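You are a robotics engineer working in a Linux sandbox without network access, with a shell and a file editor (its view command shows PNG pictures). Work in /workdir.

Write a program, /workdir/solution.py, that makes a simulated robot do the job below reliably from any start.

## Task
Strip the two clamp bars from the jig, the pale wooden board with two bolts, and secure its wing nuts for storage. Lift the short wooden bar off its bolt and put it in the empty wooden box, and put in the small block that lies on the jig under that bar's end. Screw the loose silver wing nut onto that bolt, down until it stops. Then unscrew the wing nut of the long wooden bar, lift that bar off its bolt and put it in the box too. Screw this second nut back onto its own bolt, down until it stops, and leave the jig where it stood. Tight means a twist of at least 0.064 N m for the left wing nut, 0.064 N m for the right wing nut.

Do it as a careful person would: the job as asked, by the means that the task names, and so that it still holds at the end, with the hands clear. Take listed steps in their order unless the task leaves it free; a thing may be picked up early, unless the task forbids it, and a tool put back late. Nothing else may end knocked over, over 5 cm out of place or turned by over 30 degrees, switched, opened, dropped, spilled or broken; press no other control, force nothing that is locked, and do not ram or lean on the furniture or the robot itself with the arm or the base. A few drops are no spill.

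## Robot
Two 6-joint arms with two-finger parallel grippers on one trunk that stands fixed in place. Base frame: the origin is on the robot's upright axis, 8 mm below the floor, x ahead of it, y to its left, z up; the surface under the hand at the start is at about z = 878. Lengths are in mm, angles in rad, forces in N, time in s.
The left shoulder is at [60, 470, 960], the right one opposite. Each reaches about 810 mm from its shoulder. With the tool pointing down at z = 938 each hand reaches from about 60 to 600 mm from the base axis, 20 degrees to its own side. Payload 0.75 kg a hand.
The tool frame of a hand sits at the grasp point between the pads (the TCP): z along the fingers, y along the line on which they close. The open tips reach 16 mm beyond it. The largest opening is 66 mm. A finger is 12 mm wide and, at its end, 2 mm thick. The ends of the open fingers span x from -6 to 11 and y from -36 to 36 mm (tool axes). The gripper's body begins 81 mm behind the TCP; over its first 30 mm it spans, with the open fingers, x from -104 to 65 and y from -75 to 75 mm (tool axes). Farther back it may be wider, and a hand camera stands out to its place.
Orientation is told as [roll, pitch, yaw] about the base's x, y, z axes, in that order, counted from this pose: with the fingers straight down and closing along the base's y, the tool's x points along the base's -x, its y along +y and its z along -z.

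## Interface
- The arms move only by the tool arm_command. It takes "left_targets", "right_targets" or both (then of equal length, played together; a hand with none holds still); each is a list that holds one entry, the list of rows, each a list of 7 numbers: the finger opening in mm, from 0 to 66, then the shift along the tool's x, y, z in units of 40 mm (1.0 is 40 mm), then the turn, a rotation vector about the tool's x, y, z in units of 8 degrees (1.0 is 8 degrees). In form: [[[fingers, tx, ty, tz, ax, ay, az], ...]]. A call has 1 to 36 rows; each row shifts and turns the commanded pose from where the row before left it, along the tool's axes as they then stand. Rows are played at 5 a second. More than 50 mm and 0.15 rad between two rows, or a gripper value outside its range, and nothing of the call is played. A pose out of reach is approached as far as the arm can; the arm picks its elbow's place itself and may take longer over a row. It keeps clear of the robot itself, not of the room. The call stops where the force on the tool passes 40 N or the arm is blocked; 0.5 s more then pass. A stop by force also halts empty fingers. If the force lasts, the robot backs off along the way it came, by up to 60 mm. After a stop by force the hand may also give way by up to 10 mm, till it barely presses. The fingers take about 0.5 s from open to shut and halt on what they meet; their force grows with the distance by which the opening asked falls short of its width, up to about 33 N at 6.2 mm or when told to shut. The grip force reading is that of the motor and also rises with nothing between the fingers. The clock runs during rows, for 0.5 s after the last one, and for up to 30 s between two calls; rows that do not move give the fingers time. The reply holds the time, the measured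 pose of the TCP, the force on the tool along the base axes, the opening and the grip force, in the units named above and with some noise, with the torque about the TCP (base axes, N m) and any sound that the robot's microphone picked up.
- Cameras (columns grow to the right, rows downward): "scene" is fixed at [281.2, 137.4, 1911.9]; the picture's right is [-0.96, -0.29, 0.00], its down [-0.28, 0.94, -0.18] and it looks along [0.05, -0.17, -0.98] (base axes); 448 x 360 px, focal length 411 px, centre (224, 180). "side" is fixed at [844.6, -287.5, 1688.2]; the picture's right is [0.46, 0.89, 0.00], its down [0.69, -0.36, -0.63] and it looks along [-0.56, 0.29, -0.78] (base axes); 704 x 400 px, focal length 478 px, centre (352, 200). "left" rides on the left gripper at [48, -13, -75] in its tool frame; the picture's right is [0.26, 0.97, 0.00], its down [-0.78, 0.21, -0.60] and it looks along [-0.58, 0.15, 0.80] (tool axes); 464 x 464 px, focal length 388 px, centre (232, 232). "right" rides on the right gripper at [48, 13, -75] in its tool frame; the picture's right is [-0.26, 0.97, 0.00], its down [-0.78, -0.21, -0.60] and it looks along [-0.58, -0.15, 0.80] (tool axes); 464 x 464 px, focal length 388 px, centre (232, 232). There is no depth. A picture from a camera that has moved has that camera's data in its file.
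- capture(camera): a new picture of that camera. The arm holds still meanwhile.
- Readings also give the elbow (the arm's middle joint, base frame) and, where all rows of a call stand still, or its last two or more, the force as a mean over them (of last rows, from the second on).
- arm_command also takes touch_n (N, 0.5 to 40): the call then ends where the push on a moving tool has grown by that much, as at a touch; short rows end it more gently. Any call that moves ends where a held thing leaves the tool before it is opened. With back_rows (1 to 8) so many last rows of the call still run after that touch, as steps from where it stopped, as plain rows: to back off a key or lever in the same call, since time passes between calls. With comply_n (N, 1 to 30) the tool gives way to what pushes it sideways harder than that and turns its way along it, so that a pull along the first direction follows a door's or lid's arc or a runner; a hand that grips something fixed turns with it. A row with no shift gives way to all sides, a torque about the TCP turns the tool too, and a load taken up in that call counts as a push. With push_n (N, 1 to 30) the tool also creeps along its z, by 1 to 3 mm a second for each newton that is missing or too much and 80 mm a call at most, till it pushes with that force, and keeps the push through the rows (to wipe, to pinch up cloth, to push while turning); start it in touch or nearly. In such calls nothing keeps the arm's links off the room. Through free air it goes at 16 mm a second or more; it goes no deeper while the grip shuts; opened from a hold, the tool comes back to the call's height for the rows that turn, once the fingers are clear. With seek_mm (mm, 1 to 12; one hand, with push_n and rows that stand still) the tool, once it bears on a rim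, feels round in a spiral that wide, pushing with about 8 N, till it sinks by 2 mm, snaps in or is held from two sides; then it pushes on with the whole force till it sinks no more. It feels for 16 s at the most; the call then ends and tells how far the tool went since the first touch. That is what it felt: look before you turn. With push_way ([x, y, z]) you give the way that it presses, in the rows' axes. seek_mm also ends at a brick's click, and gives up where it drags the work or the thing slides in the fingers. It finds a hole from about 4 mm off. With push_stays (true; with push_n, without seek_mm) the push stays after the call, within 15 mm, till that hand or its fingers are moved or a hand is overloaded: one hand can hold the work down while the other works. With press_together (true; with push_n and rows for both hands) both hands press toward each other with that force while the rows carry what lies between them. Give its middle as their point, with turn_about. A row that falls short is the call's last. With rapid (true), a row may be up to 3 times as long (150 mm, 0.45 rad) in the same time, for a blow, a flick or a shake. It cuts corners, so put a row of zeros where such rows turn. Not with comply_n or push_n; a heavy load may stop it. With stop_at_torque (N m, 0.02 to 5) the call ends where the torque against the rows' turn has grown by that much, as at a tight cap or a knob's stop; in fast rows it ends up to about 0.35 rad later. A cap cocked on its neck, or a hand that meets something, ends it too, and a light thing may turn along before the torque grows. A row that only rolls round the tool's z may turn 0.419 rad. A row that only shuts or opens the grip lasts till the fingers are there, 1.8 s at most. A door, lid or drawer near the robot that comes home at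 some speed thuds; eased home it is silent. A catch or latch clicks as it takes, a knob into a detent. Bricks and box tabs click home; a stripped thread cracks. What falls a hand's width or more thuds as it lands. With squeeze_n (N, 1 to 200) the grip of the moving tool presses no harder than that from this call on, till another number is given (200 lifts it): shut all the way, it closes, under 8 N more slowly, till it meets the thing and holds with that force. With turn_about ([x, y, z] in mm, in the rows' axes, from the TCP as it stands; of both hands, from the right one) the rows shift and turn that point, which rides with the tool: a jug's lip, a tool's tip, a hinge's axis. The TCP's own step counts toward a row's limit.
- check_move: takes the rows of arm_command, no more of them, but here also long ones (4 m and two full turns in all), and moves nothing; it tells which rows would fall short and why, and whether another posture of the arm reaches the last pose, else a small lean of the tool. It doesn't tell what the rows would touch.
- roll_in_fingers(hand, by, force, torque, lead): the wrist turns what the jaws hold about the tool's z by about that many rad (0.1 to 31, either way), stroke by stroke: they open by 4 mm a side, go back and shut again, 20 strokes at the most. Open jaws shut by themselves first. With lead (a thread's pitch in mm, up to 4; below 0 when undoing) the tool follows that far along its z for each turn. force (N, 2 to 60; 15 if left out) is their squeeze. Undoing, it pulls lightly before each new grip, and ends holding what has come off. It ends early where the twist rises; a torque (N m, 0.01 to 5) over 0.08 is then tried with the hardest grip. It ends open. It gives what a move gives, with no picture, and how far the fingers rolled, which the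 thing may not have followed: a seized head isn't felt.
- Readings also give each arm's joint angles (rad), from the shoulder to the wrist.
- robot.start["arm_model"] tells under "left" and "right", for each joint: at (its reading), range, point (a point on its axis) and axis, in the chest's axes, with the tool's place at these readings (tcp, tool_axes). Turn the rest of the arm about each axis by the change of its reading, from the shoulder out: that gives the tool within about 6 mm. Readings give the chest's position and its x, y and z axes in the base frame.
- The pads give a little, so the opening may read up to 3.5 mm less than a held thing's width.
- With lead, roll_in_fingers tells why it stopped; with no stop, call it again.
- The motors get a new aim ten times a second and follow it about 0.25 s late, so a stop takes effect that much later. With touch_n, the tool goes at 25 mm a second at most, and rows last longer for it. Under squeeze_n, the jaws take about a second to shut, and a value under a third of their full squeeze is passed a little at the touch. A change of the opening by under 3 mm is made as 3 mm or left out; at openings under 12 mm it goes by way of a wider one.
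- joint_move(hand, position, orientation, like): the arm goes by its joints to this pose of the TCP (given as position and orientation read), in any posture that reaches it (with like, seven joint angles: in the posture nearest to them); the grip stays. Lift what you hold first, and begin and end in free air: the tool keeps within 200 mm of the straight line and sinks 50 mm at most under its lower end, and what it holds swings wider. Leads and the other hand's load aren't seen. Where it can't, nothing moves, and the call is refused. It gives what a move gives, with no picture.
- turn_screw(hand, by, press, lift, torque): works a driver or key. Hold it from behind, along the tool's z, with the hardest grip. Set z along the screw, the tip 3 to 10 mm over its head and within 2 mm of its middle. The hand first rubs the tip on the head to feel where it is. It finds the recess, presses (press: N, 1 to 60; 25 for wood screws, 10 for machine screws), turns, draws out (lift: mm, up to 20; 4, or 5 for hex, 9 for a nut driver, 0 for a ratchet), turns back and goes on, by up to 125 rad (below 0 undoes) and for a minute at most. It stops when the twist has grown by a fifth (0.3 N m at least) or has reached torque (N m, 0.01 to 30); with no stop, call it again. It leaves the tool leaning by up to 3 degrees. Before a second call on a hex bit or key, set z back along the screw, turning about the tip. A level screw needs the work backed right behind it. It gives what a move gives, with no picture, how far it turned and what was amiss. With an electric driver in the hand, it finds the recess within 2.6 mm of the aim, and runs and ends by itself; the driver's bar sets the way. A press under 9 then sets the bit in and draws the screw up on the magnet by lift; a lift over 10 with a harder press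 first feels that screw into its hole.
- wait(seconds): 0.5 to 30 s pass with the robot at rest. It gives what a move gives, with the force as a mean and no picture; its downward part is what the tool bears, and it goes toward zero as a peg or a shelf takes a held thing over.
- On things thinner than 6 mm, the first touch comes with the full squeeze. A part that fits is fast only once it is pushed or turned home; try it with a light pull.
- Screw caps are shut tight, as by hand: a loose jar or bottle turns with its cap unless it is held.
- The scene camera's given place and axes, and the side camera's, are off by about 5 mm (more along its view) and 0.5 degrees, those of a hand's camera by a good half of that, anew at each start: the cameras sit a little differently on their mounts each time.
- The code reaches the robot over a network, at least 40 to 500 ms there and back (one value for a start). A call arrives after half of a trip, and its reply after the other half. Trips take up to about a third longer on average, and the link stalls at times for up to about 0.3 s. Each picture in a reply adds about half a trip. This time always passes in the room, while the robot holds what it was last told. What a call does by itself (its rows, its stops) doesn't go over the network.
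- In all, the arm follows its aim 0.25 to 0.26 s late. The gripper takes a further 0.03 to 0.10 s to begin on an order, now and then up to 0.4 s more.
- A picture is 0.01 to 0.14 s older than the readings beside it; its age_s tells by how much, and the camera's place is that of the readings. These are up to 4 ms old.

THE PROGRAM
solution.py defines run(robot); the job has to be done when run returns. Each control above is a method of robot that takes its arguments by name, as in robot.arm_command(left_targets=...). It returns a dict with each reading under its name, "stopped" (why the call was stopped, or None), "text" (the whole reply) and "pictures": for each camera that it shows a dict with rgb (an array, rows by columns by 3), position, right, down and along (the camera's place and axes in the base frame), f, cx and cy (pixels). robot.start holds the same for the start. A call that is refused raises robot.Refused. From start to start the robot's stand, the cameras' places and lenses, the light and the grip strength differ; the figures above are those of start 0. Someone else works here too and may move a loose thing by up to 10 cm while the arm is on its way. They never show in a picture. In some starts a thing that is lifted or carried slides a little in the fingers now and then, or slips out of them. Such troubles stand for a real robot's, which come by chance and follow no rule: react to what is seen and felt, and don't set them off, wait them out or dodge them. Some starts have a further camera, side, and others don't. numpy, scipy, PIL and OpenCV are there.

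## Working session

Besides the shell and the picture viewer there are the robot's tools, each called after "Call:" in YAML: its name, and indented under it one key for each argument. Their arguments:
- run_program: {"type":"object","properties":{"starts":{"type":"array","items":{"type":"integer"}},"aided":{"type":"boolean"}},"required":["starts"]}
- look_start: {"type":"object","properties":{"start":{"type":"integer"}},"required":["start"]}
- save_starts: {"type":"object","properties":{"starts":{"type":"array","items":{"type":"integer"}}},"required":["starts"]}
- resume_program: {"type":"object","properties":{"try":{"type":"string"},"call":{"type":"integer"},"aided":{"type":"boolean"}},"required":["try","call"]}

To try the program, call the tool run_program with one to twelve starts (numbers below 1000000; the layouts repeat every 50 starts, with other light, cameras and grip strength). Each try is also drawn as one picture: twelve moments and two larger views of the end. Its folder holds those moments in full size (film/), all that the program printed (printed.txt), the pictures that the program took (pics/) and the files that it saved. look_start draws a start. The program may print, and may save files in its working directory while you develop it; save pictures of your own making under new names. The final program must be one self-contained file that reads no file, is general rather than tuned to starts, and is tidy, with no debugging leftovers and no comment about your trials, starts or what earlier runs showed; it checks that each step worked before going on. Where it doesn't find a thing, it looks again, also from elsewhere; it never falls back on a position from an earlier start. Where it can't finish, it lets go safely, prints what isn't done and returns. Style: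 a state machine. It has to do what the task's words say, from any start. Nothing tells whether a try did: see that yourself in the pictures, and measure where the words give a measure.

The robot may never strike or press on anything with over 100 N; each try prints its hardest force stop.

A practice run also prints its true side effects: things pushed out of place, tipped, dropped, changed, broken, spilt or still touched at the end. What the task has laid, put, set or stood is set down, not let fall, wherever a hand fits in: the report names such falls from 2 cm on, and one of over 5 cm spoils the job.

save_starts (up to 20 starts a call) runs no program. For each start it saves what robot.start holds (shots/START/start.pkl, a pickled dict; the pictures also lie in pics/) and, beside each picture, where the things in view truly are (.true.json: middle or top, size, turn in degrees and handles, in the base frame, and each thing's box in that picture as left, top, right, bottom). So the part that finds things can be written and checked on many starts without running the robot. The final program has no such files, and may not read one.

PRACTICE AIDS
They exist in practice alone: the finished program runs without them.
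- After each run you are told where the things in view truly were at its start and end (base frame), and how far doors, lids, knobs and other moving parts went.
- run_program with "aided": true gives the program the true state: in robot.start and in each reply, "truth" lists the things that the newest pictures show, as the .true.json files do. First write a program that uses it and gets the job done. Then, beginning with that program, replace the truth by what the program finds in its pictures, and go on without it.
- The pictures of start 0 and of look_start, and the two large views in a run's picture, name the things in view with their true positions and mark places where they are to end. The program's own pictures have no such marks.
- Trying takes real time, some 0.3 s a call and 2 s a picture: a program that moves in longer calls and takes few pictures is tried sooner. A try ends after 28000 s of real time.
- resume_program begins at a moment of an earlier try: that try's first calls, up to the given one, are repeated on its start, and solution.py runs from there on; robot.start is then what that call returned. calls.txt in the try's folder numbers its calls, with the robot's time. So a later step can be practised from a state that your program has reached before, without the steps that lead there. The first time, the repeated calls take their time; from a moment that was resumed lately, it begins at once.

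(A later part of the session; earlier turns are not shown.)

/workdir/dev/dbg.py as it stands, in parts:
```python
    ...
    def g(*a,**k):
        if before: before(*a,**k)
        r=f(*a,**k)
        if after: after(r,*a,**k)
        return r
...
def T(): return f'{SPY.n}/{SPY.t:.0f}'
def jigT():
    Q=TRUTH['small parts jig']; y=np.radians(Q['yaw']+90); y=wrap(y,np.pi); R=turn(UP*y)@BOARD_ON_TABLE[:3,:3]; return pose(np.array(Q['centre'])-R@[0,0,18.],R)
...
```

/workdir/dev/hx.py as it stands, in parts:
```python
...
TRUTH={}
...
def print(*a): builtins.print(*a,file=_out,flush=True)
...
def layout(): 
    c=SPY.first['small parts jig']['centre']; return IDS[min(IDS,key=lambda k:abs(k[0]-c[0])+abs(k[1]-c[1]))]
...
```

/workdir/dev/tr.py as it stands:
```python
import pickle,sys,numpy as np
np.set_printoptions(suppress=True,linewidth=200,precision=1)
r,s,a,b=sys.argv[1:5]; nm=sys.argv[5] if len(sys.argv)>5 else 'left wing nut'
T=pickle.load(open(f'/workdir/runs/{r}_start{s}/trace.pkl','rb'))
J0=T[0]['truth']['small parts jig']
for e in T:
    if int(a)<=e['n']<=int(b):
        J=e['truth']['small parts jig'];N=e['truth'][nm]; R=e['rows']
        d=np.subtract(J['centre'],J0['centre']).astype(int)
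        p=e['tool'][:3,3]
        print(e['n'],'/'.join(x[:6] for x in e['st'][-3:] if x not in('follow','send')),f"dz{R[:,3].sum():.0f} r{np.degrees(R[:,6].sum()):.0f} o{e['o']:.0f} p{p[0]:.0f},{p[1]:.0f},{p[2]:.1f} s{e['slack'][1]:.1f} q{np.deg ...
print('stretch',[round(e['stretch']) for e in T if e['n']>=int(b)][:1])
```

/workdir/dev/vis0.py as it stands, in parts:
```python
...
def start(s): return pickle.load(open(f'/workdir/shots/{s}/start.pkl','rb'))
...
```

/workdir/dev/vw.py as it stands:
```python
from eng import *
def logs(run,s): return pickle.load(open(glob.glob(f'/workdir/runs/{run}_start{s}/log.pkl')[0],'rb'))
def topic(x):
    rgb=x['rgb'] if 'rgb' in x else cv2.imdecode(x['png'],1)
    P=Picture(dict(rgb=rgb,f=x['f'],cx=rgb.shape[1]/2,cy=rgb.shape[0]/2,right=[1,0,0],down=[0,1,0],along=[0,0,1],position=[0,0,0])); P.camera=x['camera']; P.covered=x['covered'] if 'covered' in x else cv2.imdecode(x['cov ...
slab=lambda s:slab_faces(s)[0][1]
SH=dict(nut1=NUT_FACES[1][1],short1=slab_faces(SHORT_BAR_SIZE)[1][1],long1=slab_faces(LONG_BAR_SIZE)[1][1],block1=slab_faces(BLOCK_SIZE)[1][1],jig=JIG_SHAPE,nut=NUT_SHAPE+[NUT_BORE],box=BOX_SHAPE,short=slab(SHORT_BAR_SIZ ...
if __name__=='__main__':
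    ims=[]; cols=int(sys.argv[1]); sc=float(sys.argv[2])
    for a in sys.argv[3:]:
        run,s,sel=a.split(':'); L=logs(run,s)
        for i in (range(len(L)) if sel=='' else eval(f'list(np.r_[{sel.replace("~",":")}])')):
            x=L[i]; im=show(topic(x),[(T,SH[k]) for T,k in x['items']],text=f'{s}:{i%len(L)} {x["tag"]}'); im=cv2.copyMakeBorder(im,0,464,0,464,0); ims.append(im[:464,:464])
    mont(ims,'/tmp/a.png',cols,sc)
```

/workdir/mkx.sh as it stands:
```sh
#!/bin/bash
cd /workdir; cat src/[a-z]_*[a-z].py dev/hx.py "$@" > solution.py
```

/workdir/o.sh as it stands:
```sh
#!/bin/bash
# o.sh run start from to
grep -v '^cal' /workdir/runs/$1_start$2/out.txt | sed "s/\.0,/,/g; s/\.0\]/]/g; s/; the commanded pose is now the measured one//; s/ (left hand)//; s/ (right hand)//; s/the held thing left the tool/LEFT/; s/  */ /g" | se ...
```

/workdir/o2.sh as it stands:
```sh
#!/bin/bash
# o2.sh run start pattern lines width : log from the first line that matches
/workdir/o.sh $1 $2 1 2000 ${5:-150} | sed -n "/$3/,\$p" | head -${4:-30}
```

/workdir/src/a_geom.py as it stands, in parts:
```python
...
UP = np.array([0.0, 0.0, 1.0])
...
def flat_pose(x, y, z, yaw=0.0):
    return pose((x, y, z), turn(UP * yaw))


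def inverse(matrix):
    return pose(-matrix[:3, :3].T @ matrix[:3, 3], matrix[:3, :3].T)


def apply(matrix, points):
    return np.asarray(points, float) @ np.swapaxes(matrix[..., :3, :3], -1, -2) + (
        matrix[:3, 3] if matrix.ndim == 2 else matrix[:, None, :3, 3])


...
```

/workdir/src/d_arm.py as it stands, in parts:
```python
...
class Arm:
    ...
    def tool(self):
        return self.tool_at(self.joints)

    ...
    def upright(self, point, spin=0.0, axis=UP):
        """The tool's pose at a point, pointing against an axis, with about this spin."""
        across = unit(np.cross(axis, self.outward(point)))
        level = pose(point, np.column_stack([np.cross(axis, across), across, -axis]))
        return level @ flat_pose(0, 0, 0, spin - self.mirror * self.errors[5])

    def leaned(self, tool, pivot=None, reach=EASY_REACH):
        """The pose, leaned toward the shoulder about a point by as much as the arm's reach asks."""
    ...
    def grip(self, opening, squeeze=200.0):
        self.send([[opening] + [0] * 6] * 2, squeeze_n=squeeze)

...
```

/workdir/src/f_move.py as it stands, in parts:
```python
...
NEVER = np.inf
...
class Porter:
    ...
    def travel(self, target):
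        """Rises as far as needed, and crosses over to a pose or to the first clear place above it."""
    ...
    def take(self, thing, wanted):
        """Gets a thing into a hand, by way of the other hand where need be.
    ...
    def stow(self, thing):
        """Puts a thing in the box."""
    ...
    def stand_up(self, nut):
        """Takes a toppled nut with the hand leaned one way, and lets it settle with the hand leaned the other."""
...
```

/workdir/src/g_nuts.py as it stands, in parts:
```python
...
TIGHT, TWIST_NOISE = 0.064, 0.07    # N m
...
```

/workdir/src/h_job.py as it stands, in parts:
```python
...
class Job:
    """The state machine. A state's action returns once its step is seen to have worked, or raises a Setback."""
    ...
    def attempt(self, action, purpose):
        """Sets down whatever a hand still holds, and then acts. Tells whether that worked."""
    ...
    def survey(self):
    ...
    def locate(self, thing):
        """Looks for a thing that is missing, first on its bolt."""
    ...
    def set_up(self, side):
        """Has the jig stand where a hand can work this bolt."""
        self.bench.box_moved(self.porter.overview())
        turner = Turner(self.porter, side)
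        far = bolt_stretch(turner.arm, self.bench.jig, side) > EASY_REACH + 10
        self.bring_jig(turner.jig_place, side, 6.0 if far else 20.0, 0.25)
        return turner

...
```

View /tmp/a.png

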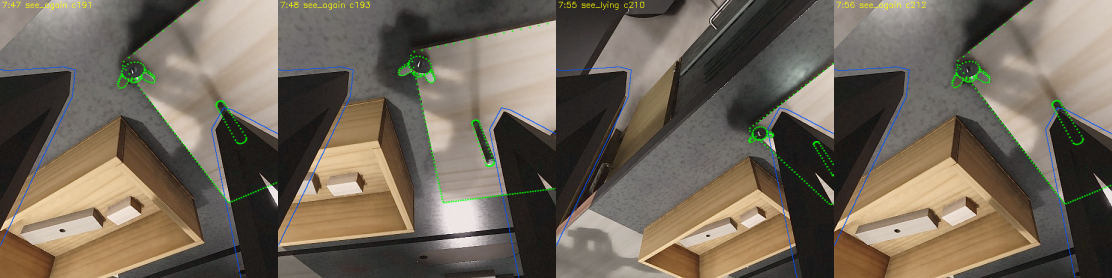

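```bash
cd /workdir && cat > dev/n1.py <<'E'
_main=main
def main(robot):
    global JOB
    if layout() not in (3,11,46): return _main(robot)
    JOB=j=Job(robot); j.survey(); b,p=j.bench,j.porter; n=b.nuts['right']; rnd=np.random.default_rng(layout())
    j.attempt(lambda:j.stow(b.short_bar),'x'); j.attempt(lambda:j.stow(b.block),'x')
    def fix():
        j.set_up('right'); j.locate(n)
        if n.face: p.stand_up(n)
        p.take(n,lambda a,g:0. if g.lean==0 else NEVER)
    for k in range(7):
        for a in range(4):
            if j.attempt(fix,'fix'): break
        else: break
        print('== GOT',T(),a)
        at=b.jig@flat_pose(rnd.uniform(-90,20),rnd.choice([rnd.uniform(-170,-90),rnd.uniform(30,120)]),rnd.uniform(30,70))
        p.travel(p.arm.leaned(p.arm.upright(at[:3,3]+UP*18,rnd.uniform(-2,2)))); p.arm.grip(40); n.pose=p.arm.tool@n.held; p.load=n.held=None; n.missing=True
        robot.capture(camera='scene'); t=TRUTH[n.name]; print('== DROP',apply(inverse(jigT()),t['centre']),t['tilt'])
    print('END',T())
E
./mkx.sh dev/dbg.py dev/n1.py; cat > s.sh <<'E'
#!/bin/bash
# s.sh run start... : short summary
r=$1; shift
for s in "$@"; do echo "--- $s"; grep -E "setback|TIGHT|  !|MOVED|swung|dragged|Error|stand up|END|GOT|DROP|not done${X:+|$X}" /workdir/runs/${r}_start$s/out.txt | sed -E 's/setback while trying to [^:]*: /SB /; s/  */ /g; s/; the commanded.*//; s/ \(the readings.*//; s/the held thing left the tool/LEFT/; s/the force on the tool passed its limit/FORCE/; s/(h[0-9.]+) [-0-9 ]*\| ([0-9]+) ([-0-9]+ ){6}/\1 n\2 /; s/ jig / /; s/stopped in row//' | uniq -c | sed -E 's/^ *1 //; s/^ +//' | cut -c1-${W:-110} | head -${N:-22}; done
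E
chmod +x s.sh
```

```text
(no output)
```

Call:
run_program:
  starts: [2,7,15,23,3,11,46]
  aided: true

```text
start 2: the program ran to its end; ended at 1818 s after 1271 calls; force stops 0; side effects: none; picture: runs/029_start2/film.png
truly, at the start (base frame, mm): short hold-down bar middle [428.0, 16.0, 897.0], turned -26.0 degrees; kit box top [486.0, -176.0, 868.0], turned -85.0 degrees; heel block middle [445.0, -8.0, 887.0], turned -54.0 degrees; small parts jig middle [431.0, 151.0, 898.0], turned -85.0 degrees; long hold-down bar middle [427.0, 118.0, 885.0], turned -31.0 degrees; left wing nut middle [429.0, 116.0, 914.0], turned -85.0 degrees; right wing nut middle [347.0, -89.0, 871.0], turned -85.0 degrees; kit box middle [486.0, -176.0, 893.0], turned -85.0 degrees; pine offcut middle [636.0, -232.0, 871.0], turned -120.0 degrees
truly, at the end (base frame, mm): short hold-down bar middle [499.0, -215.0, 874.0], turned -99.0 degrees; kit box top [486.0, -176.0, 868.0], turned -85.0 degrees; heel block middle [443.0, -124.0, 876.0], turned -88.0 degrees; small parts jig middle [435.0, 154.0, 898.0], turned -85.0 degrees; long hold-down bar middle [471.0, -157.0, 874.0], turned -93.0 degrees; left wing nut middle [432.0, 119.0, 914.0], turned 45.0 degrees; kit box middle [486.0, -176.0, 893.0], turned -85.0 degrees; right wing nut middle [428.0, 20.0, 913.0], turned 165.0 degrees; pine offcut middle [642.0, -321.0, 871.0], turned -128.0 degrees; pine offcut middle [646.0, -276.0, 871.0], turned -3.0 degrees; pine offcut middle [636.0, -232.0, 871.0], turned -120.0 degrees

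start 7: the program ran to its end; ended at 2093 s after 1350 calls; force stops 0; side effects: none; picture: runs/029_start7/film.png
truly, at the start (base frame, mm): short hold-down bar middle [439.0, 65.0, 900.0], turned -34.0 degrees; kit box top [468.0, -133.0, 870.0], turned -93.0 degrees; heel block middle [452.0, 39.0, 889.0], turned -63.0 degrees; small parts jig middle [462.0, 198.0, 900.0], turned -93.0 degrees; long hold-down bar middle [453.0, 166.0, 887.0], turned -39.0 degrees; left wing nut middle [454.0, 164.0, 916.0], turned -93.0 degrees; right wing nut middle [343.0, -26.0, 874.0], turned -93.0 degrees; kit box middle [468.0, -133.0, 895.0], turned -93.0 degrees; pine offcut middle [609.0, -210.0, 873.0], turned -128.0 degrees; pine offcut middle [608.0, -254.0, 878.0], turned -102.0 degrees
truly, at the end (base frame, mm): short hold-down bar middle [480.0, -180.0, 877.0], turned -107.0 degrees; kit box top [468.0, -133.0, 870.0], turned -93.0 degrees; heel block middle [501.0, -90.0, 878.0], turned -92.0 degrees; small parts jig middle [457.0, 200.0, 900.0], turned -93.0 degrees; long hold-down bar middle [454.0, -121.0, 884.0], turned -99.0 degrees; left wing nut middle [450.0, 165.0, 916.0], turned -102.0 degrees; kit box middle [468.0, -133.0, 895.0], turned -93.0 degrees; right wing nut middle [431.0, 68.0, 915.0], turned 161.0 degrees; pine offcut middle [605.0, -296.0, 880.0], turned 134.0 degrees; sanding block middle [601.0, -480.0, 880.0], turned -85.0 degrees; pine offcut middle [608.0, -254.0, 878.0], turned -102.0 degrees; pine offcut middle [609.0, -210.0, 873.0], turned -128.0 degrees

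start 15: the program ran to its end; ended at 2066 s after 1212 calls; force stops 1, the hardest at 40 N; side effects: hold down on the floor; jig was pushed out of place; picture: runs/029_start15/film.png
truly, at the start (base frame, mm): short hold-down bar middle [532.0, -61.0, 910.0], turned -32.0 degrees; kit box top [570.0, -258.0, 880.0], turned -90.0 degrees; heel block middle [546.0, -87.0, 899.0], turned -60.0 degrees; small parts jig middle [549.0, 72.0, 910.0], turned -90.0 degrees; long hold-down bar middle [541.0, 40.0, 897.0], turned -37.0 degrees; right wing nut middle [440.0, -157.0, 884.0], turned -90.0 degrees; left wing nut middle [543.0, 38.0, 926.0], turned -90.0 degrees; kit box middle [570.0, -258.0, 905.0], turned -90.0 degrees
truly, at the end (base frame, mm): short hold-down bar middle [579.0, -287.0, 887.0], turned 74.0 degrees; kit box top [568.0, -264.0, 880.0], turned -90.0 degrees; heel block middle [535.0, -201.0, 888.0], turned 180.0 degrees; small parts jig middle [493.0, 156.0, 910.0], turned -93.0 degrees; long hold-down bar middle [363.0, -105.0, 12.0], turned -11.0 degrees; left wing nut middle [498.0, 220.0, 900.0], turned 131.0 degrees; kit box middle [568.0, -264.0, 905.0], turned -90.0 degrees; right wing nut middle [467.0, 24.0, 925.0], turned -87.0 degrees
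truly, parts that move: top table drawer slides from 0 (shut) to 380 (open) mm: 0 at the start, 0 to 0 on the way, 0 at the end; mitre gauge head turns from 0 (shut) to 60 (open) degrees: -0 at the start, -0 to -0 on the way, -0 at the end; mitre lock knob turns from 0 (shut) to 120 (open) degrees: -0 at the start, -0 to -0 on the way, -0 at the end

start 23: the program ran to its end; ended at 1837 s after 931 calls; force stops 1, the hardest at 40 N; side effects: jig was pushed out of place; hold down was dragged, not carried; picture: runs/029_start23/film.png
truly, at the start (base frame, mm): short hold-down bar middle [479.0, -36.0, 913.0], turned -37.0 degrees; kit box top [498.0, -235.0, 884.0], turned -96.0 degrees; heel block middle [491.0, -63.0, 903.0], turned -65.0 degrees; small parts jig middle [508.0, 95.0, 914.0], turned -96.0 degrees; long hold-down bar middle [497.0, 64.0, 901.0], turned -42.0 degrees; right wing nut middle [379.0, -123.0, 887.0], turned -96.0 degrees; left wing nut middle [499.0, 61.0, 930.0], turned -96.0 degrees; kit box middle [498.0, -235.0, 909.0], turned -96.0 degrees
truly, at the end (base frame, mm): short hold-down bar middle [508.0, -260.0, 890.0], turned 70.0 degrees; kit box top [500.0, -236.0, 884.0], turned -96.0 degrees; heel block middle [473.0, -161.0, 891.0], turned 175.0 degrees; small parts jig middle [467.0, 128.0, 914.0], turned -105.0 degrees; long hold-down bar middle [451.0, 99.0, 901.0], turned -51.0 degrees; kit box middle [500.0, -236.0, 909.0], turned -96.0 degrees; left wing nut middle [452.0, 96.0, 930.0], turned -27.0 degrees; pine offcut middle [623.0, -409.0, 886.0], turned -139.0 degrees; pine offcut middle [637.0, -365.0, 886.0], turned -15.0 degrees; pine offcut middle [632.0, -317.0, 889.0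], turned -131.0 degrees; right wing nut middle [415.0, 4.0, 929.0], turned -123.0 degrees
truly, parts that move: mitre gauge head turns from 0 (shut) to 60 (open) degrees: -0 at the start, -0 to -0 on the way, -0 at the end

start 3: the program ran to its end; ended at 729 s after 298 calls; force stops 0; side effects: wing nut tipped; picture: runs/029_start3/film.png
truly, at the start (base frame, mm): short hold-down bar middle [323.0, 41.0, 897.0], turned -31.0 degrees; kit box top [361.0, -155.0, 868.0], turned -90.0 degrees; heel block middle [337.0, 15.0, 886.0], turned -60.0 degrees; small parts jig middle [339.0, 175.0, 897.0], turned -90.0 degrees; long hold-down bar middle [331.0, 143.0, 885.0], turned -36.0 degrees; left wing nut middle [333.0, 140.0, 913.0], turned -90.0 degrees; kit box middle [361.0, -155.0, 893.0], turned -90.0 degrees; right wing nut middle [231.0, -55.0, 871.0], turned -90.0 degrees; pine offcut middle [505.0, -226.0, 870.0], turned -125.0 degrees; pine offcut middle [511.0, -271.0, 870.0], turned -9.0 degrees; pine offcut middle [502.0, -316.0, 870.0], turned -133.0 degrees
truly, at the end (base frame, mm): short hold-down bar middle [368.0, -196.0, 874.0], turned -105.0 degrees; kit box top [361.0, -155.0, 868.0], turned -90.0 degrees; heel block middle [326.0, -83.0, 875.0], turned -180.0 degrees; small parts jig middle [338.0, 175.0, 897.0], turned -91.0 degrees; long hold-down bar middle [331.0, 144.0, 885.0], turned -49.0 degrees; left wing nut middle [332.0, 140.0, 913.0], turned -91.0 degrees; right wing nut middle [241.0, 271.0, 873.0], turned -21.0 degrees; kit box middle [361.0, -155.0, 893.0], turned -90.0 degrees; pine offcut middle [502.0, -316.0, 870.0], turned -133.0 degrees; pine offcut middle [511.0, -271.0, 870.0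], turned -9.0 degrees; sanding block middle [510.0, -496.0, 878.0], turned -82.0 degrees; pine offcut middle [505.0, -226.0, 870.0], turned -125.0 degrees; table insert middle [662.0, 24.0, 858.0], turned -90.0 degrees; pencil middle [762.0, 374.0, 867.0], turned -90.0 degrees; mitre gauge middle [580.0, 644.0, 863.0], turned -90.0 degrees
truly, parts that move: top table drawer slides from 0 (shut) to 380 (open) mm: 54.8 at the start, 54.8 to 54.8 on the way, 54.8 at the end; mitre lock knob turns from 0 (shut) to 120 (open) degrees: -0 at the start, -0 to -0 on the way, -0 at the end; mitre gauge head turns from 0 (shut) to 60 (open) degrees: -0 at the start, -0 to -0 on the way, -0 at the end

start 11: the program ran to its end; ended at 912 s after 461 calls; force stops 0; side effects: wing nut tipped; picture: runs/029_start11/film.png
truly, at the start (base frame, mm): short hold-down bar middle [366.0, -13.0, 897.0], turned -29.0 degrees; kit box top [411.0, -208.0, 868.0], turned -88.0 degrees; heel block middle [381.0, -39.0, 886.0], turned -58.0 degrees; small parts jig middle [378.0, 121.0, 898.0], turned -88.0 degrees; long hold-down bar middle [371.0, 89.0, 885.0], turned -34.0 degrees; left wing nut middle [373.0, 86.0, 914.0], turned -88.0 degrees; right wing nut middle [278.0, -112.0, 871.0], turned -88.0 degrees; kit box middle [411.0, -208.0, 893.0], turned -88.0 degrees; pine offcut middle [558.0, -274.0, 870.0], turned -123.0 degrees; pine offcut middle [565.0, -318.0, 870.0], turned -7.0 degrees; pine offcut middle [558.0, -364.0, 870.0], turned -132.0 degrees
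truly, at the end (base frame, mm): short hold-down bar middle [418.0, -251.0, 874.0], turned 76.0 degrees; kit box top [410.0, -207.0, 868.0], turned -88.0 degrees; heel block middle [372.0, -140.0, 875.0], turned -179.0 degrees; small parts jig middle [381.0, 121.0, 898.0], turned -88.0 degrees; long hold-down bar middle [374.0, 88.0, 885.0], turned -34.0 degrees; right wing nut middle [321.0, 171.0, 879.0], turned -80.0 degrees; left wing nut middle [376.0, 86.0, 914.0], turned -88.0 degrees; kit box middle [410.0, -207.0, 893.0], turned -88.0 degrees; pine offcut middle [558.0, -364.0, 870.0], turned -132.0 degrees; pine offcut middle [565.0, -318.0, 870.0], turned -7.0 degrees; pine offcut middle [558.0, -274.0, 870.0], turned -123.0 degrees; sanding block middle [572.0, -543.0, 878.0], turned -80.0 degrees
truly, parts that move: mitre gauge head turns from 0 (shut) to 60 (open) degrees: -0 at the start, -0 to -0 on the way, -0 at the end

start 46: the program ran to its end; ended at 296 s after 184 calls; force stops 0; side effects: wing nut tipped; picture: runs/029_start46/film.png
truly, at the start (base frame, mm): short hold-down bar middle [385.0, 97.0, 902.0], turned -26.0 degrees; kit box top [443.0, -95.0, 873.0], turned -84.0 degrees; heel block middle [402.0, 73.0, 891.0], turned -54.0 degrees; small parts jig middle [388.0, 232.0, 902.0], turned -84.0 degrees; long hold-down bar middle [384.0, 199.0, 890.0], turned -31.0 degrees; right wing nut middle [304.0, -8.0, 876.0], turned -84.0 degrees; left wing nut middle [386.0, 197.0, 918.0], turned -84.0 degrees; kit box middle [443.0, -95.0, 898.0], turned -84.0 degrees; pine offcut middle [593.0, -150.0, 875.0], turned -119.0 degrees; pine offcut middle [604.0, -194.0, 875.0], turned -3.0 degrees; pine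 offcut middle [600.0, -240.0, 875.0], turned -128.0 degrees
truly, at the end (base frame, mm): short hold-down bar middle [459.0, -131.0, 879.0], turned -100.0 degrees; kit box top [443.0, -95.0, 873.0], turned -84.0 degrees; heel block middle [467.0, -34.0, 880.0], turned -83.0 degrees; small parts jig middle [388.0, 232.0, 902.0], turned -84.0 degrees; long hold-down bar middle [383.0, 199.0, 890.0], turned -31.0 degrees; right wing nut middle [384.0, 37.0, 872.0], turned -130.0 degrees; left wing nut middle [385.0, 197.0, 918.0], turned -84.0 degrees; kit box middle [443.0, -95.0, 898.0], turned -84.0 degrees; pine offcut middle [593.0, -150.0, 875.0], turned -119.0 degrees; pine offcut middle [604.0, -194.0, 875.0], turned -3.0 degrees; pine offcut middle [600.0, -240.0, 875.0], turned -128.0 degrees; table insert middle [724.0, 114.0, 863.0], turned -84.0 degrees; sanding block middle [626.0, -418.0, 883.0], turned -76.0 degrees
```

```bash
cd /workdir && X='brace|gauge|free' N=34 ./s.sh 029 2 7 15 23
```

```text
--- 2
28/52 dragged l r [-16. 18.] -12,17,0 y-3 t5
184/283 brace None -12,17,0 y-3 t5
gauge -1.4
48 free False m0.05 s0.47 v0.14 11.5 nut 69.3 T58 r141 t5 -13,15,9 y-3 t5
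TIGHT 524/733 T26 r250 t5 h26.3 n57 6 3 10 15 13 20
535/760 brace ('right', array([-3.3, 0.2, 15.8]), array([ -72.1, -158.5, 1.2])) -14,4,0 y-2 t5
gauge 0.5
65 free True m0.14 s0.93 v0.18 -0.4 nut 66.9 T69 r339 t0 -19,13,0 y1 t5
834/1216 dragged l l [ 20. -10.] -6,0,0 y3 t5
907/1329 brace ('right', array([-4.1, -3.8, 15.6]), array([ -71.6, -159.8, 0.9])) -6,0,0 y3 t5
gauge -0.4
88 free False m0.05 s0.72 v0.10 11.2 nut 63.2 T51 r21 t6 -14,2,12 y6 t6
TIGHT 1253/1784 T26 r130 t5 h26.7 n51 -3 2 13 17 16 18
1266/1810 swung -3 4,3,0 y0 t5
END 1271/1818 4,3,0 y0 t5
--- 7
SB the fingers did not close on the right wing nut
186/308 brace None 0,-1,0 y0 t5
gauge 0.0
52 free False m0.05 s0.59 v0.14 10.2 nut 65.6 T57 r147 t5 -1,-5,6 y0 t5
TIGHT 484/737 T27 r258 t5 h27.4 n57 8 3 8 14 18 13
496/767 brace ('right', array([-1.8, 0.8, 14.3]), array([ -73.8, -160.7, 3.1])) -5,-8,0 y2 t5
gauge 4.3
67 free False m0.10 s0.76 v0.16 10.3 nut 65.2 T49 r172 t7 -8,-6,16 y3 t7
69 free False m0.09 s0.85 v0.15 8.9 nut 59.0 T51 r351 t6 0,-9,13 y1 t6
71 free False m0.08 s0.81 v0.15 10.1 nut 62.0 T52 r176 t6 7,-12,13 y-2 t7
73 free True m0.06 s0.79 v0.11 -3.6 nut 64.6 T69 r358 t5 22,-19,0 y-6 t5
791/1232 dragged l l [-20. 17.] 5,-1,0 y-13 t5
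SB the fingers did not close on the long bar
896/1401 brace ('right', array([ 0.3, 6.1, 14.8]), array([ -74.3, -157.4, -2.4])) 11,13,0 y-11 t5
gauge -6.0
SB the left wing nut sits askew in the hand
935/1468 brace ('right', array([-2.1, 2.3, 14.9]), array([ -73. , -160.4, 2. ])) 11,13,0 y-11 t5
gauge 6.0
111 free True m0.05 s0.56 v0.13 -4.9 nut 61.2 T61 r60 t28 18,9,0 y-13 t5
SB the left wing nut sits askew in the hand
991/1564 brace ('right', array([-1.9, 2.1, 15.2]), array([ -75. , -157.1, -2.4])) 18,9,0 y-13 t5
gauge -6.0
124 free True m0.08 s0.76 v0.15 -2.6 nut 70.1 T71 r57 t9 18,9,0 y-13 t5
129 free False m0.08 s0.75 v0.14 6.0 nut 63.6 T50 r57 t6 16,8,14 y-12 t6
TIGHT 1318/2034 T26 r351 t5 h27.2 n57 4 -3 11 20 14 20
1332/2068 swung 14 -20,11,0 y-1 t5
1345/2086 dragged l l [ 21. -11.] -5,2,0 y0 t5
END 1350/2093 -5,2,0 y0 t5
--- 15
30/67 dragged r r [-49. -20.] -36,-23,0 y-7 t5
146/268 brace ('left', array([ 2.8, -4.2, 16.7]), array([-69.5, 139.2, 1. ])) -37,-23,0 y-7 t5
gauge 0.3
40 free False m0.07 s0.82 v0.12 5.0 nut 60.1 T56 r250 t5 -40,-24,3 y-8 t5
! 169 304.2 [' 2 (right hand): FORCE at 40 N
TIGHT 555/884 T26 r5 t5 h26.9 n48 2 4 8 13 18 18
578/934 dragged l l [-17. 97.] -51,90,0 y-11 t5
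591/952 dragged l l [ 7. -10.] -47,82,0 y-12 t5
602/977 brace ('right', array([-0.9, 1.6, 15.4]), array([ -75. , -158.1, -0.6])) -48,82,3 y-12 t6
gauge -6.0
SB the left wing nut is not where it should be on its bolt
806/1335 brace ('right', array([-2. , -1.2, 16. ]), array([ -74.5, -158.3, 2.8])) -37,80,0 y-13 t5
SB the left bolt is not where it should be
815/1360 brace None -37,80,0 y-13 t5
gauge 6.0
75 free True m0.05 s0.62 v0.12 2.3 nut 68.4 T68 r7 t4 -52,83,0 y-13 t5
! 1030 1697.9 ['heard: thud, thud']
SB the long bar is no longer where it was
1050/1742 swung 14 -85,102,0 y-5 t5
1065/1765 dragged l l [ 37. -21.] -56,84,0 y-3 t5
SB no hand can get hold of the long bar
SB the long bar is no longer where it was
5 SB the fingers did not close on the long bar
not done: put the long bar in the box
not done: screw the second nut back down
not done: leave the where it stood
END 1212/2066 -56,84,0 y-3 t5
--- 23
29/62 dragged r r [-43. -17.] -34,-20,0 y-5 t5
28 BOX MOVED False m0.49 s0.71 v1.00 ; m0.49 s0.70 v1.00 [-4.8 18.9 -0.7]
145/248 brace ('left', array([ 2.1, -2.2, 16.3]), array([-70.4, 141.1, -0.4])) -32,-17,0 y-4 t5
gauge 0.1
41 free False m0.08 s0.90 v0.11 6.5 nut 60.9 T55 r248 t5 -33,-17,4 y-5 t5
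! 168 279.2 [' 2 (right hand): FORCE at 40 N
TIGHT 542/802 T27 r342 t5 h26.4 n50 3 7 15 15 16 14
48 BOX MOVED False m0.58 s0.84 v1.00 ; m0.58 s0.84 v1.00 [-4.8 18.9 -0.7]
563/842 dragged l l [-13. 41.] -42,32,0 y-9 t5
576/859 dragged l l [7. 1.] -40,32,0 y-9 t5
586/881 brace ('right', array([-3.7, -2.9, 15.5]), array([ -73.4, -158.8, 0.3])) -41,32,2 y-9 t5
gauge -6.0
SB the left wing nut is not where it should be on its bolt
60 BOX MOVED False m0.63 s0.88 v1.00 ; m0.63 s0.88 v1.00 [-4.8 18.9 -0.7]
SB the left wing nut is nowhere to be seen
80 BOX MOVED False m0.60 s0.87 v1.00 ; m0.61 s0.87 v1.00 [-4.8 18.9 -0.7]
SB the left wing nut is nowhere to be seen
98 BOX MOVED False m0.60 s0.86 v1.00 ; m0.61 s0.86 v1.00 [-4.8 18.9 -0.7]
SB the left wing nut is nowhere to be seen
117 BOX MOVED False m0.61 s0.87 v1.00 ; m0.61 s0.86 v1.00 [-4.8 18.9 -0.7]
SB the left wing nut is nowhere to be seen
137 BOX MOVED False m0.60 s0.87 v1.00 ; m0.61 s0.87 v1.00 [-4.8 18.9 -0.7]
SB the left wing nut is nowhere to be seen
156 BOX MOVED False m0.61 s0.87 v1.00 ; m0.61 s0.87 v1.00 [-4.8 18.9 -0.7]
SB the left wing nut is nowhere to be seen
174 BOX MOVED False m0.61 s0.87 v1.00 ; m0.61 s0.87 v1.00 [-4.8 18.9 -0.7]
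SB the left wing nut is nowhere to be seen
not done: unscrew the long bar's nut
not done: put the long bar in the box
not done: screw the second nut back down
not done: leave the where it stood
END 931/1836 -41,33,0 y-9 t5
```

```bash
cd /workdir && N=24 ./s.sh 029 3 11 46
```

```text
--- 3
== GOT 120/204 0
== DROP [-100.3 94.3 2. ] 125
4 SB the right wing nut is nowhere to be seen
END 298/728
--- 11
== GOT 125/210 0
== DROP [-78. 89.7 7.2] 5
== GOT 152/254 0
== DROP [ -89.9 -162. 7.2] 5
== GOT 178/290 0
== DROP [-121.1 60.2 -3.4] 113
195/323 stand up
== GOT 233/385 0
== DROP [ -36. -105.9 3.8] 109
248/410 stand up
! 286 480.7 ['left hand out of reach, approached as far as the arm can: row 20 (row 20: joint 5 at its end (1 
! 287 481.8 ['left hand out of reach, approached as far as the arm can: row 2 (row 2: joint 5 at its end (1 is
! 289 483.7 ['left hand out of reach, approached as far as the arm can: row 3 (row 3: joint 5 at its end (1 is
! 290 485.0 ['left hand out of reach, approached as far as the arm can: row 3 (row 3: joint 5 at its end (1 is
! 296 491.8 ['left hand out of reach, approached as far as the arm can: row 2 (row 2: joint 5 at its end (1 is
== GOT 310/512 0
== DROP [-59.6 52.1 3.7] 118
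329/548 stand up
SB no hand can get hold of the right wing nut
2 SB the right wing nut is nowhere to be seen
461/911 stand up
SB no hand can get hold of the right wing nut
END 461/911
--- 46
== GOT 142/216 0
== DROP [ -26.7 -193.5 -9.9] 113
157/246 stand up
SB no hand can get hold of the right wing nut
166/262 stand up
SB no hand can get hold of the right wing nut
175/279 stand up
SB no hand can get hold of the right wing nut
184/296 stand up
SB no hand can get hold of the right wing nut
END 184/296
```

```bash
cd /workdir && ./o2.sh 029 23 '586/881' 9 140; ./o2.sh 029 7 '896/1401' 8 140; ./o2.sh 029 7 '935/1468' 9 140; ./o2.sh 029 15 'stow long bar' 12 140;  cd dev; python vw.py 4 0.6 029:23:54,55,56,58 029:7:94,95,104,105
```

```text
== 1001/1650 real 1811 cpu 168 stow long bar
 77 jig m0.17 s0.78 v0.31 (-51,82,0.4 y-13) jig -52,83,0 y-13 t5
 78 again long bar m0.44 s0.66 v0.83 e14,-13,1 t5
 79 again long bar m0.35 s0.71 v0.63 e9,-6,-2 t5
1021/1682 picked long bar l -10.0 28.2 [ 1.6 0. 23.5] jig -56,93,0 y-14 t5
 80 held m0.41 s0.79 v0.65 [ 3.3 1.6 25.5] -7 e7,8,-6 t18
 ! 1030 1697.9 ['heard: thud, thud']
1030/1698 released; fell 882.0 believed -3.6 e39,126,879 t0 jig -39,99,0 y-18 t5
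 81 again long bar NO m0.03 s0.18 v0.83 e39,126,879 t0
setback while trying to put the long bar in the box: the long bar is no longer where it was
== 1035/1711 real 1874 cpu 174 stow long bar
 82 jig m0.21 s0.78 v0.37 (-38,98,0.3 y-17) jig -39,99,0 y-18 t5sed: -e expression #1, char 6: unknown command: '8'
sed: -e expression #1, char 6: unknown command: '1'
sed: -e expression #1, char 6: unknown command: '1'
```

View /tmp/a.png

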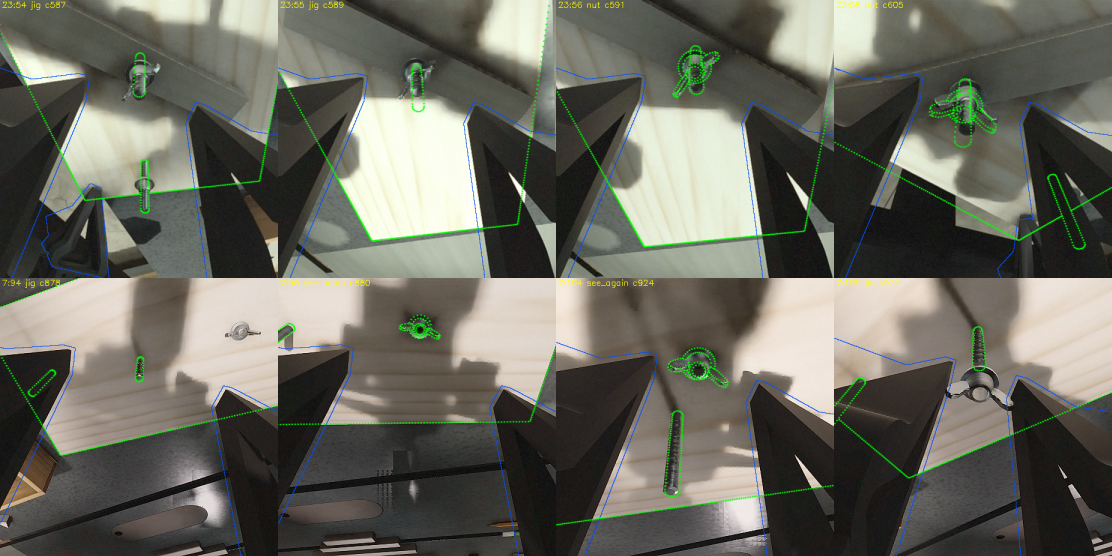

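```bash
cd /workdir && ./o2.sh 029 23 '^586.881' 17 140; ./o2.sh 029 7 '^896.1401' 7 140; ./o2.sh 029 7 '^935.1468' 9 140; cd dev; python vw.py 4 0.6 029:7:97,98,105,106 029:23:59,61,62,63
```

```text
586/881 brace ('right', array([-3.7, -2.9, 15.5]), array([ -73.4, -158.8, 0.3])) jig -41,32,2 y-9 t5
 54 jig m0.18 s0.71 v0.29 (-39,32,1.1 y-9) jig -41,32,2 y-9 t5
 55 jig m0.22 s0.75 v0.36 (-37,38,1.3 y-10) jig -41,32,2 y-9 t5
 gauge -6.0
 56 591/887 h27.5>26.0 T26 r0 t5 [ 9.1 -2.4 44.2] LttL jig -41,32,2 y-9 t5
 57 600/900 h26.1>26.7 T26 r38 t5 [ 1.2 0.6 16.6] L jig -42,33,2 y-9 t5
 58 605/908 NO m0.38 s0.57 v1.00 ; m0.07 s0.37 v0.15 ; m0.07 s0.37 v0.15 h26.8>26.8 T26 r77 t5 [-1.9 -3.8 20.9] jig -41,33,2 y-9 t5
 59 606/908 NO m0.40 s0.59 v1.00 ; m0.07 s0.36 v0.14 ; m0.07 s0.36 v0.14 h26.8>26.8 T26 r78 t5 [-1.9 -3.8 20.9] jig -41,33,2 y-9 t5
setback while trying to unscrew the long bar's nut: the left wing nut is not where it should be on its bolt
== 606/908 real 996 cpu 101 unscrew left
 60 BOX MOVED False m0.63 s0.88 v1.00 ; m0.63 s0.88 v1.00 [-4.8 18.9 -0.7]
 61 jig m0.26 s0.90 v0.36 (-41,34,-4.3 y-9) jig -41,33,0 y-9 t5
 62 jig m0.13 s0.76 v0.24 (-47,30,-0.1 y-9) jig -41,33,0 y-9 t5
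 63 on_bolt left wing nut NO m0.15 s0.29 v1.00 e-4,-1,0 t5
 64 lying left wing nut NO m0.14 s0.18 v0.91 ; m0.29 s0.34 v1.00 e-4,-1,0 t5
 65 lying left wing nut NO m0.25 s0.34 v1.00 ; m0.31 s0.28 v1.00 e-4,-1,0 t5
 66 lying left wing nut NO m0.30 s0.38 v1.00 ; m0.27 s0.39 v1.00 e-4,-1,0 t5
896/1401 brace ('right', array([ 0.3, 6.1, 14.8]), array([ -74.3, -157.4, -2.4])) jig 11,13,0 y-11 t5
 97 jig m0.11 s0.92 v0.16 (16,7,-0.2 y-11) jig 11,13,0 y-11 t5
 98 jig m0.06 s0.70 v0.13 (11,11,0.4 y-11) jig 11,13,0 y-11 t5
 gauge -6.0
 99 jig m0.06 s0.64 v0.12 (15,14,-0.1 y-11) jig 11,13,0 y-11 t5
 100 held NO m0.18 s0.39 v0.84 [ 0.4 0. 19. ] -0 e-0,-3,-0 t30
setback while trying to screw the second nut back down: the left wing nut sits askew in the hand
935/1468 brace ('right', array([-2.1, 2.3, 14.9]), array([ -73. , -160.4, 2. ])) jig 11,13,0 y-11 t5
 105 jig m0.11 s0.95 v0.16 (11,12,-0.8 y-11) jig 11,13,0 y-11 t5
 106 jig m0.06 s0.64 v0.14 (13,6,-0.1 y-11) jig 11,13,0 y-11 t5
 gauge 6.0
 107 jig m0.07 s0.66 v0.14 (10,9,0.1 y-11) jig 11,13,0 y-11 t5
 108 held m0.28 s0.43 v0.86 [-1.9 -1.5 23.6] 3 e1,-2,3 t20
 109 jig m0.06 s0.66 v0.12 (10,11,-0.4 y-11) jig 11,13,0 y-11 t5
 110 held m0.35 s0.52 v0.85 [-2.3 -2.6 23.7] 4 e1,-1,3 t20
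 111 free True m0.05 s0.56 v0.13 -4.9 nut 61.2 T61 r60 t28 jig 18,9,0 y-13 t5
```

View /tmp/a.png

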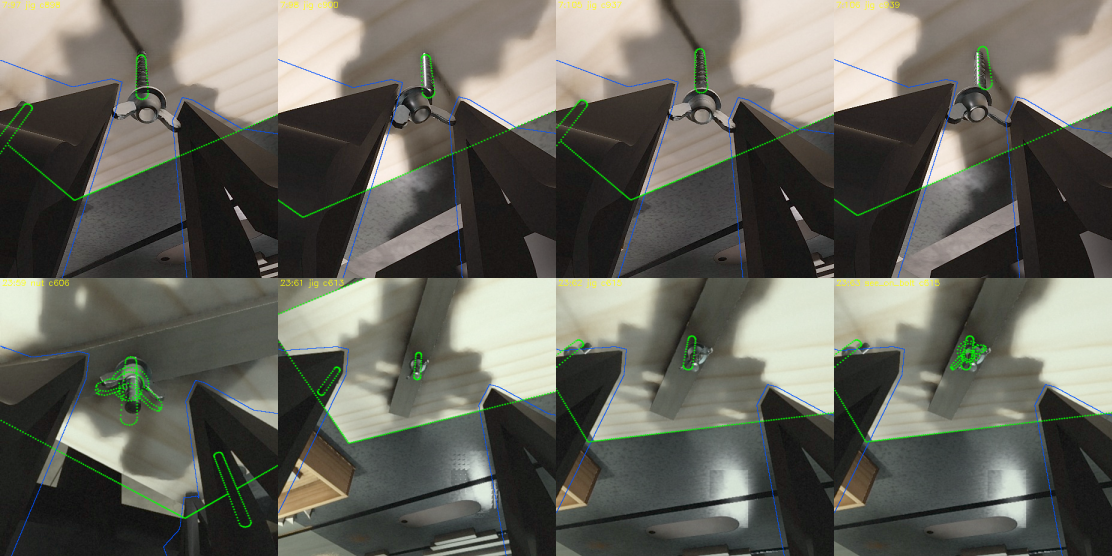

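```bash
cd /workdir/dev; python tr.py 029 15 159 170 'right wing nut'; python tr.py 029 15 1017 1030 'long hold-down bar'; grep -h 'on_bolt long' ../runs/029_start15/out.txt; python vw.py 4 0.6 029:15:77,78,79,80
```

```text
159 lower/trim dz-0 r-0 o28 p471,-86,972.0 s-0.4 q47.14 f-8 J-38,-24,0 y-7 t5 N471,-81,959 t5
160 lower/trim dz-0 r-0 o28 p471,-86,972.0 s-0.5 q47.11 f-8 J-38,-24,0 y-7 t5 N471,-81,959 t5
161 lower/move dz4 r0 o28 p472,-85,966.1 s-0.4 q46.97 f10 J-38,-23,0 y-8 t5 N472,-80,952 t4
162 lower/move dz24 r-0 o28 p472,-85,966.1 s-1.0 q46.86 f-2 J-38,-23,0 y-8 t5 N472,-80,952 t5
163 lower/move dz3 r0 o28 p472,-85,966.0 s1.0 q46.71 f12 J-38,-23,0 y-8 t5 N472,-80,952 t5
164 put_on/lower/ease dz-6 r0 o28 p472,-85,966.0 s1.0 q46.61 f1 J-38,-23,0 y-8 t5 N472,-80,952 t5
165 attemp/screw_/put_on dz3 r314 o28 p472,-86,964.2 s0.4 q45.86 f9 J-39,-24,0 y-8 t5 N471,-81,951 t4
166 comes_/move dz-14 r-0 o28 p471,-86,964.3 s0.4 q48.31 f-12 J-40,-24,0 y-8 t5 N470,-81,951 t4
167 comes_/move dz-38 r-1 o28 p470,-84,969.9 s1.0 q48.12 f-15 J-40,-24,3 y-8 t5 N468,-80,957 t5
169 lower/move dz7 r0 o28 p469,-85,971.3 s0.0 q45.76 f-13 J-40,-24,4 y-8 t5 N469,-80,958 t5
170 comes_/lower/ease dz0 r0 o28 p469,-85,971.3 s0.0 q45.90 f-10 J-40,-24,4 y-8 t5 N469,-80,958 t5
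stretch [593]
1017 pick/lower/ease dz-6 r-0 o43 p488,112,911.4 s1.0 q33.83 f10 J-52,83,0 y-13 t5 N482,125,897 t5
1018 lower/trim dz0 r-0 o43 p488,112,911.4 s0.4 q33.83 f15 J-52,83,0 y-13 t5 N482,125,897 t5
1019 lower/trim dz0 r-0 o43 p488,112,911.5 s0.4 q33.80 f9 J-52,83,0 y-13 t5 N482,125,897 t5
1020 take/pick/grip dz0 r0 o28 p489,114,910.2 s0.4 q33.98 f5 J-52,84,0 y-13 t5 N483,126,897 t5
1021 go/move dz-86 r-0 o28 p481,123,963.6 s0.4 q30.76 f-9 J-56,93,0 y-14 t5 N475,136,951 t4
1022 go/move dz-30 r-0 o28 p480,124,997.3 s-1.0 q29.81 f-8 J-56,93,0 y-14 t5 N474,138,984 t5
1023 go/move dz-6 r-97 o28 p403,17,996.7 s-0.5 q42.38 f-10 J-56,93,0 y-14 t5 N397,13,984 t20
1024 go/move dz18 r-0 o28 p402,16,980.0 s1.0 q43.81 f-4 J-56,93,0 y-14 t5 N396,13,968 t18
1026 go/move dz50 r1 o27 p407,14,942.8 s1.0 q46.06 f13 J-56,93,0 y-14 t5 N400,12,928 t25
1027 settle/move dz-8 r0 o27 p404,16,929.6 s1.0 q45.45 f9 J-56,93,0 y-14 t5 N398,14,914 t38
1028 lower/move dz35 r-0 o27 p403,17,909.3 s-0.7 q46.64 f9 J-39,99,1 y-18 t5 N397,14,894 t37
1029 put/lower/ease dz-6 r-0 o27 p403,17,908.8 s1.0 q46.63 f8 J-39,99,1 y-18 t5 N397,14,894 t37
1030 put/releas/grip dz0 r0 o43 p406,18,908.7 s0.4 q46.54 f3 J-39,99,0 y-18 t5 N363,-105,12 t0
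stretch [577]
  5 on_bolt long bar  m0.50 s0.70 v0.87 e7,-3,1 t5
  87 on_bolt long bar NO m0.14 s0.18 v0.98 e60,112,878 t0
  92 on_bolt long bar NO m0.13 s0.17 v1.00 e21,112,871 t0
  100 on_bolt long bar NO m0.13 s0.21 v0.99 e-35,3,869 t0
  107 on_bolt long bar NO m0.13 s0.17 v0.94 e3,-14,866 t0
  114 on_bolt long bar NO m0.14 s0.18 v0.98 e21,-8,867 t0
  121 on_bolt long bar NO m0.15 s0.25 v1.00 e25,1,868 t0
  128 on_bolt long bar NO m0.13 s0.18 v0.98 e15,-22,871 t0
```

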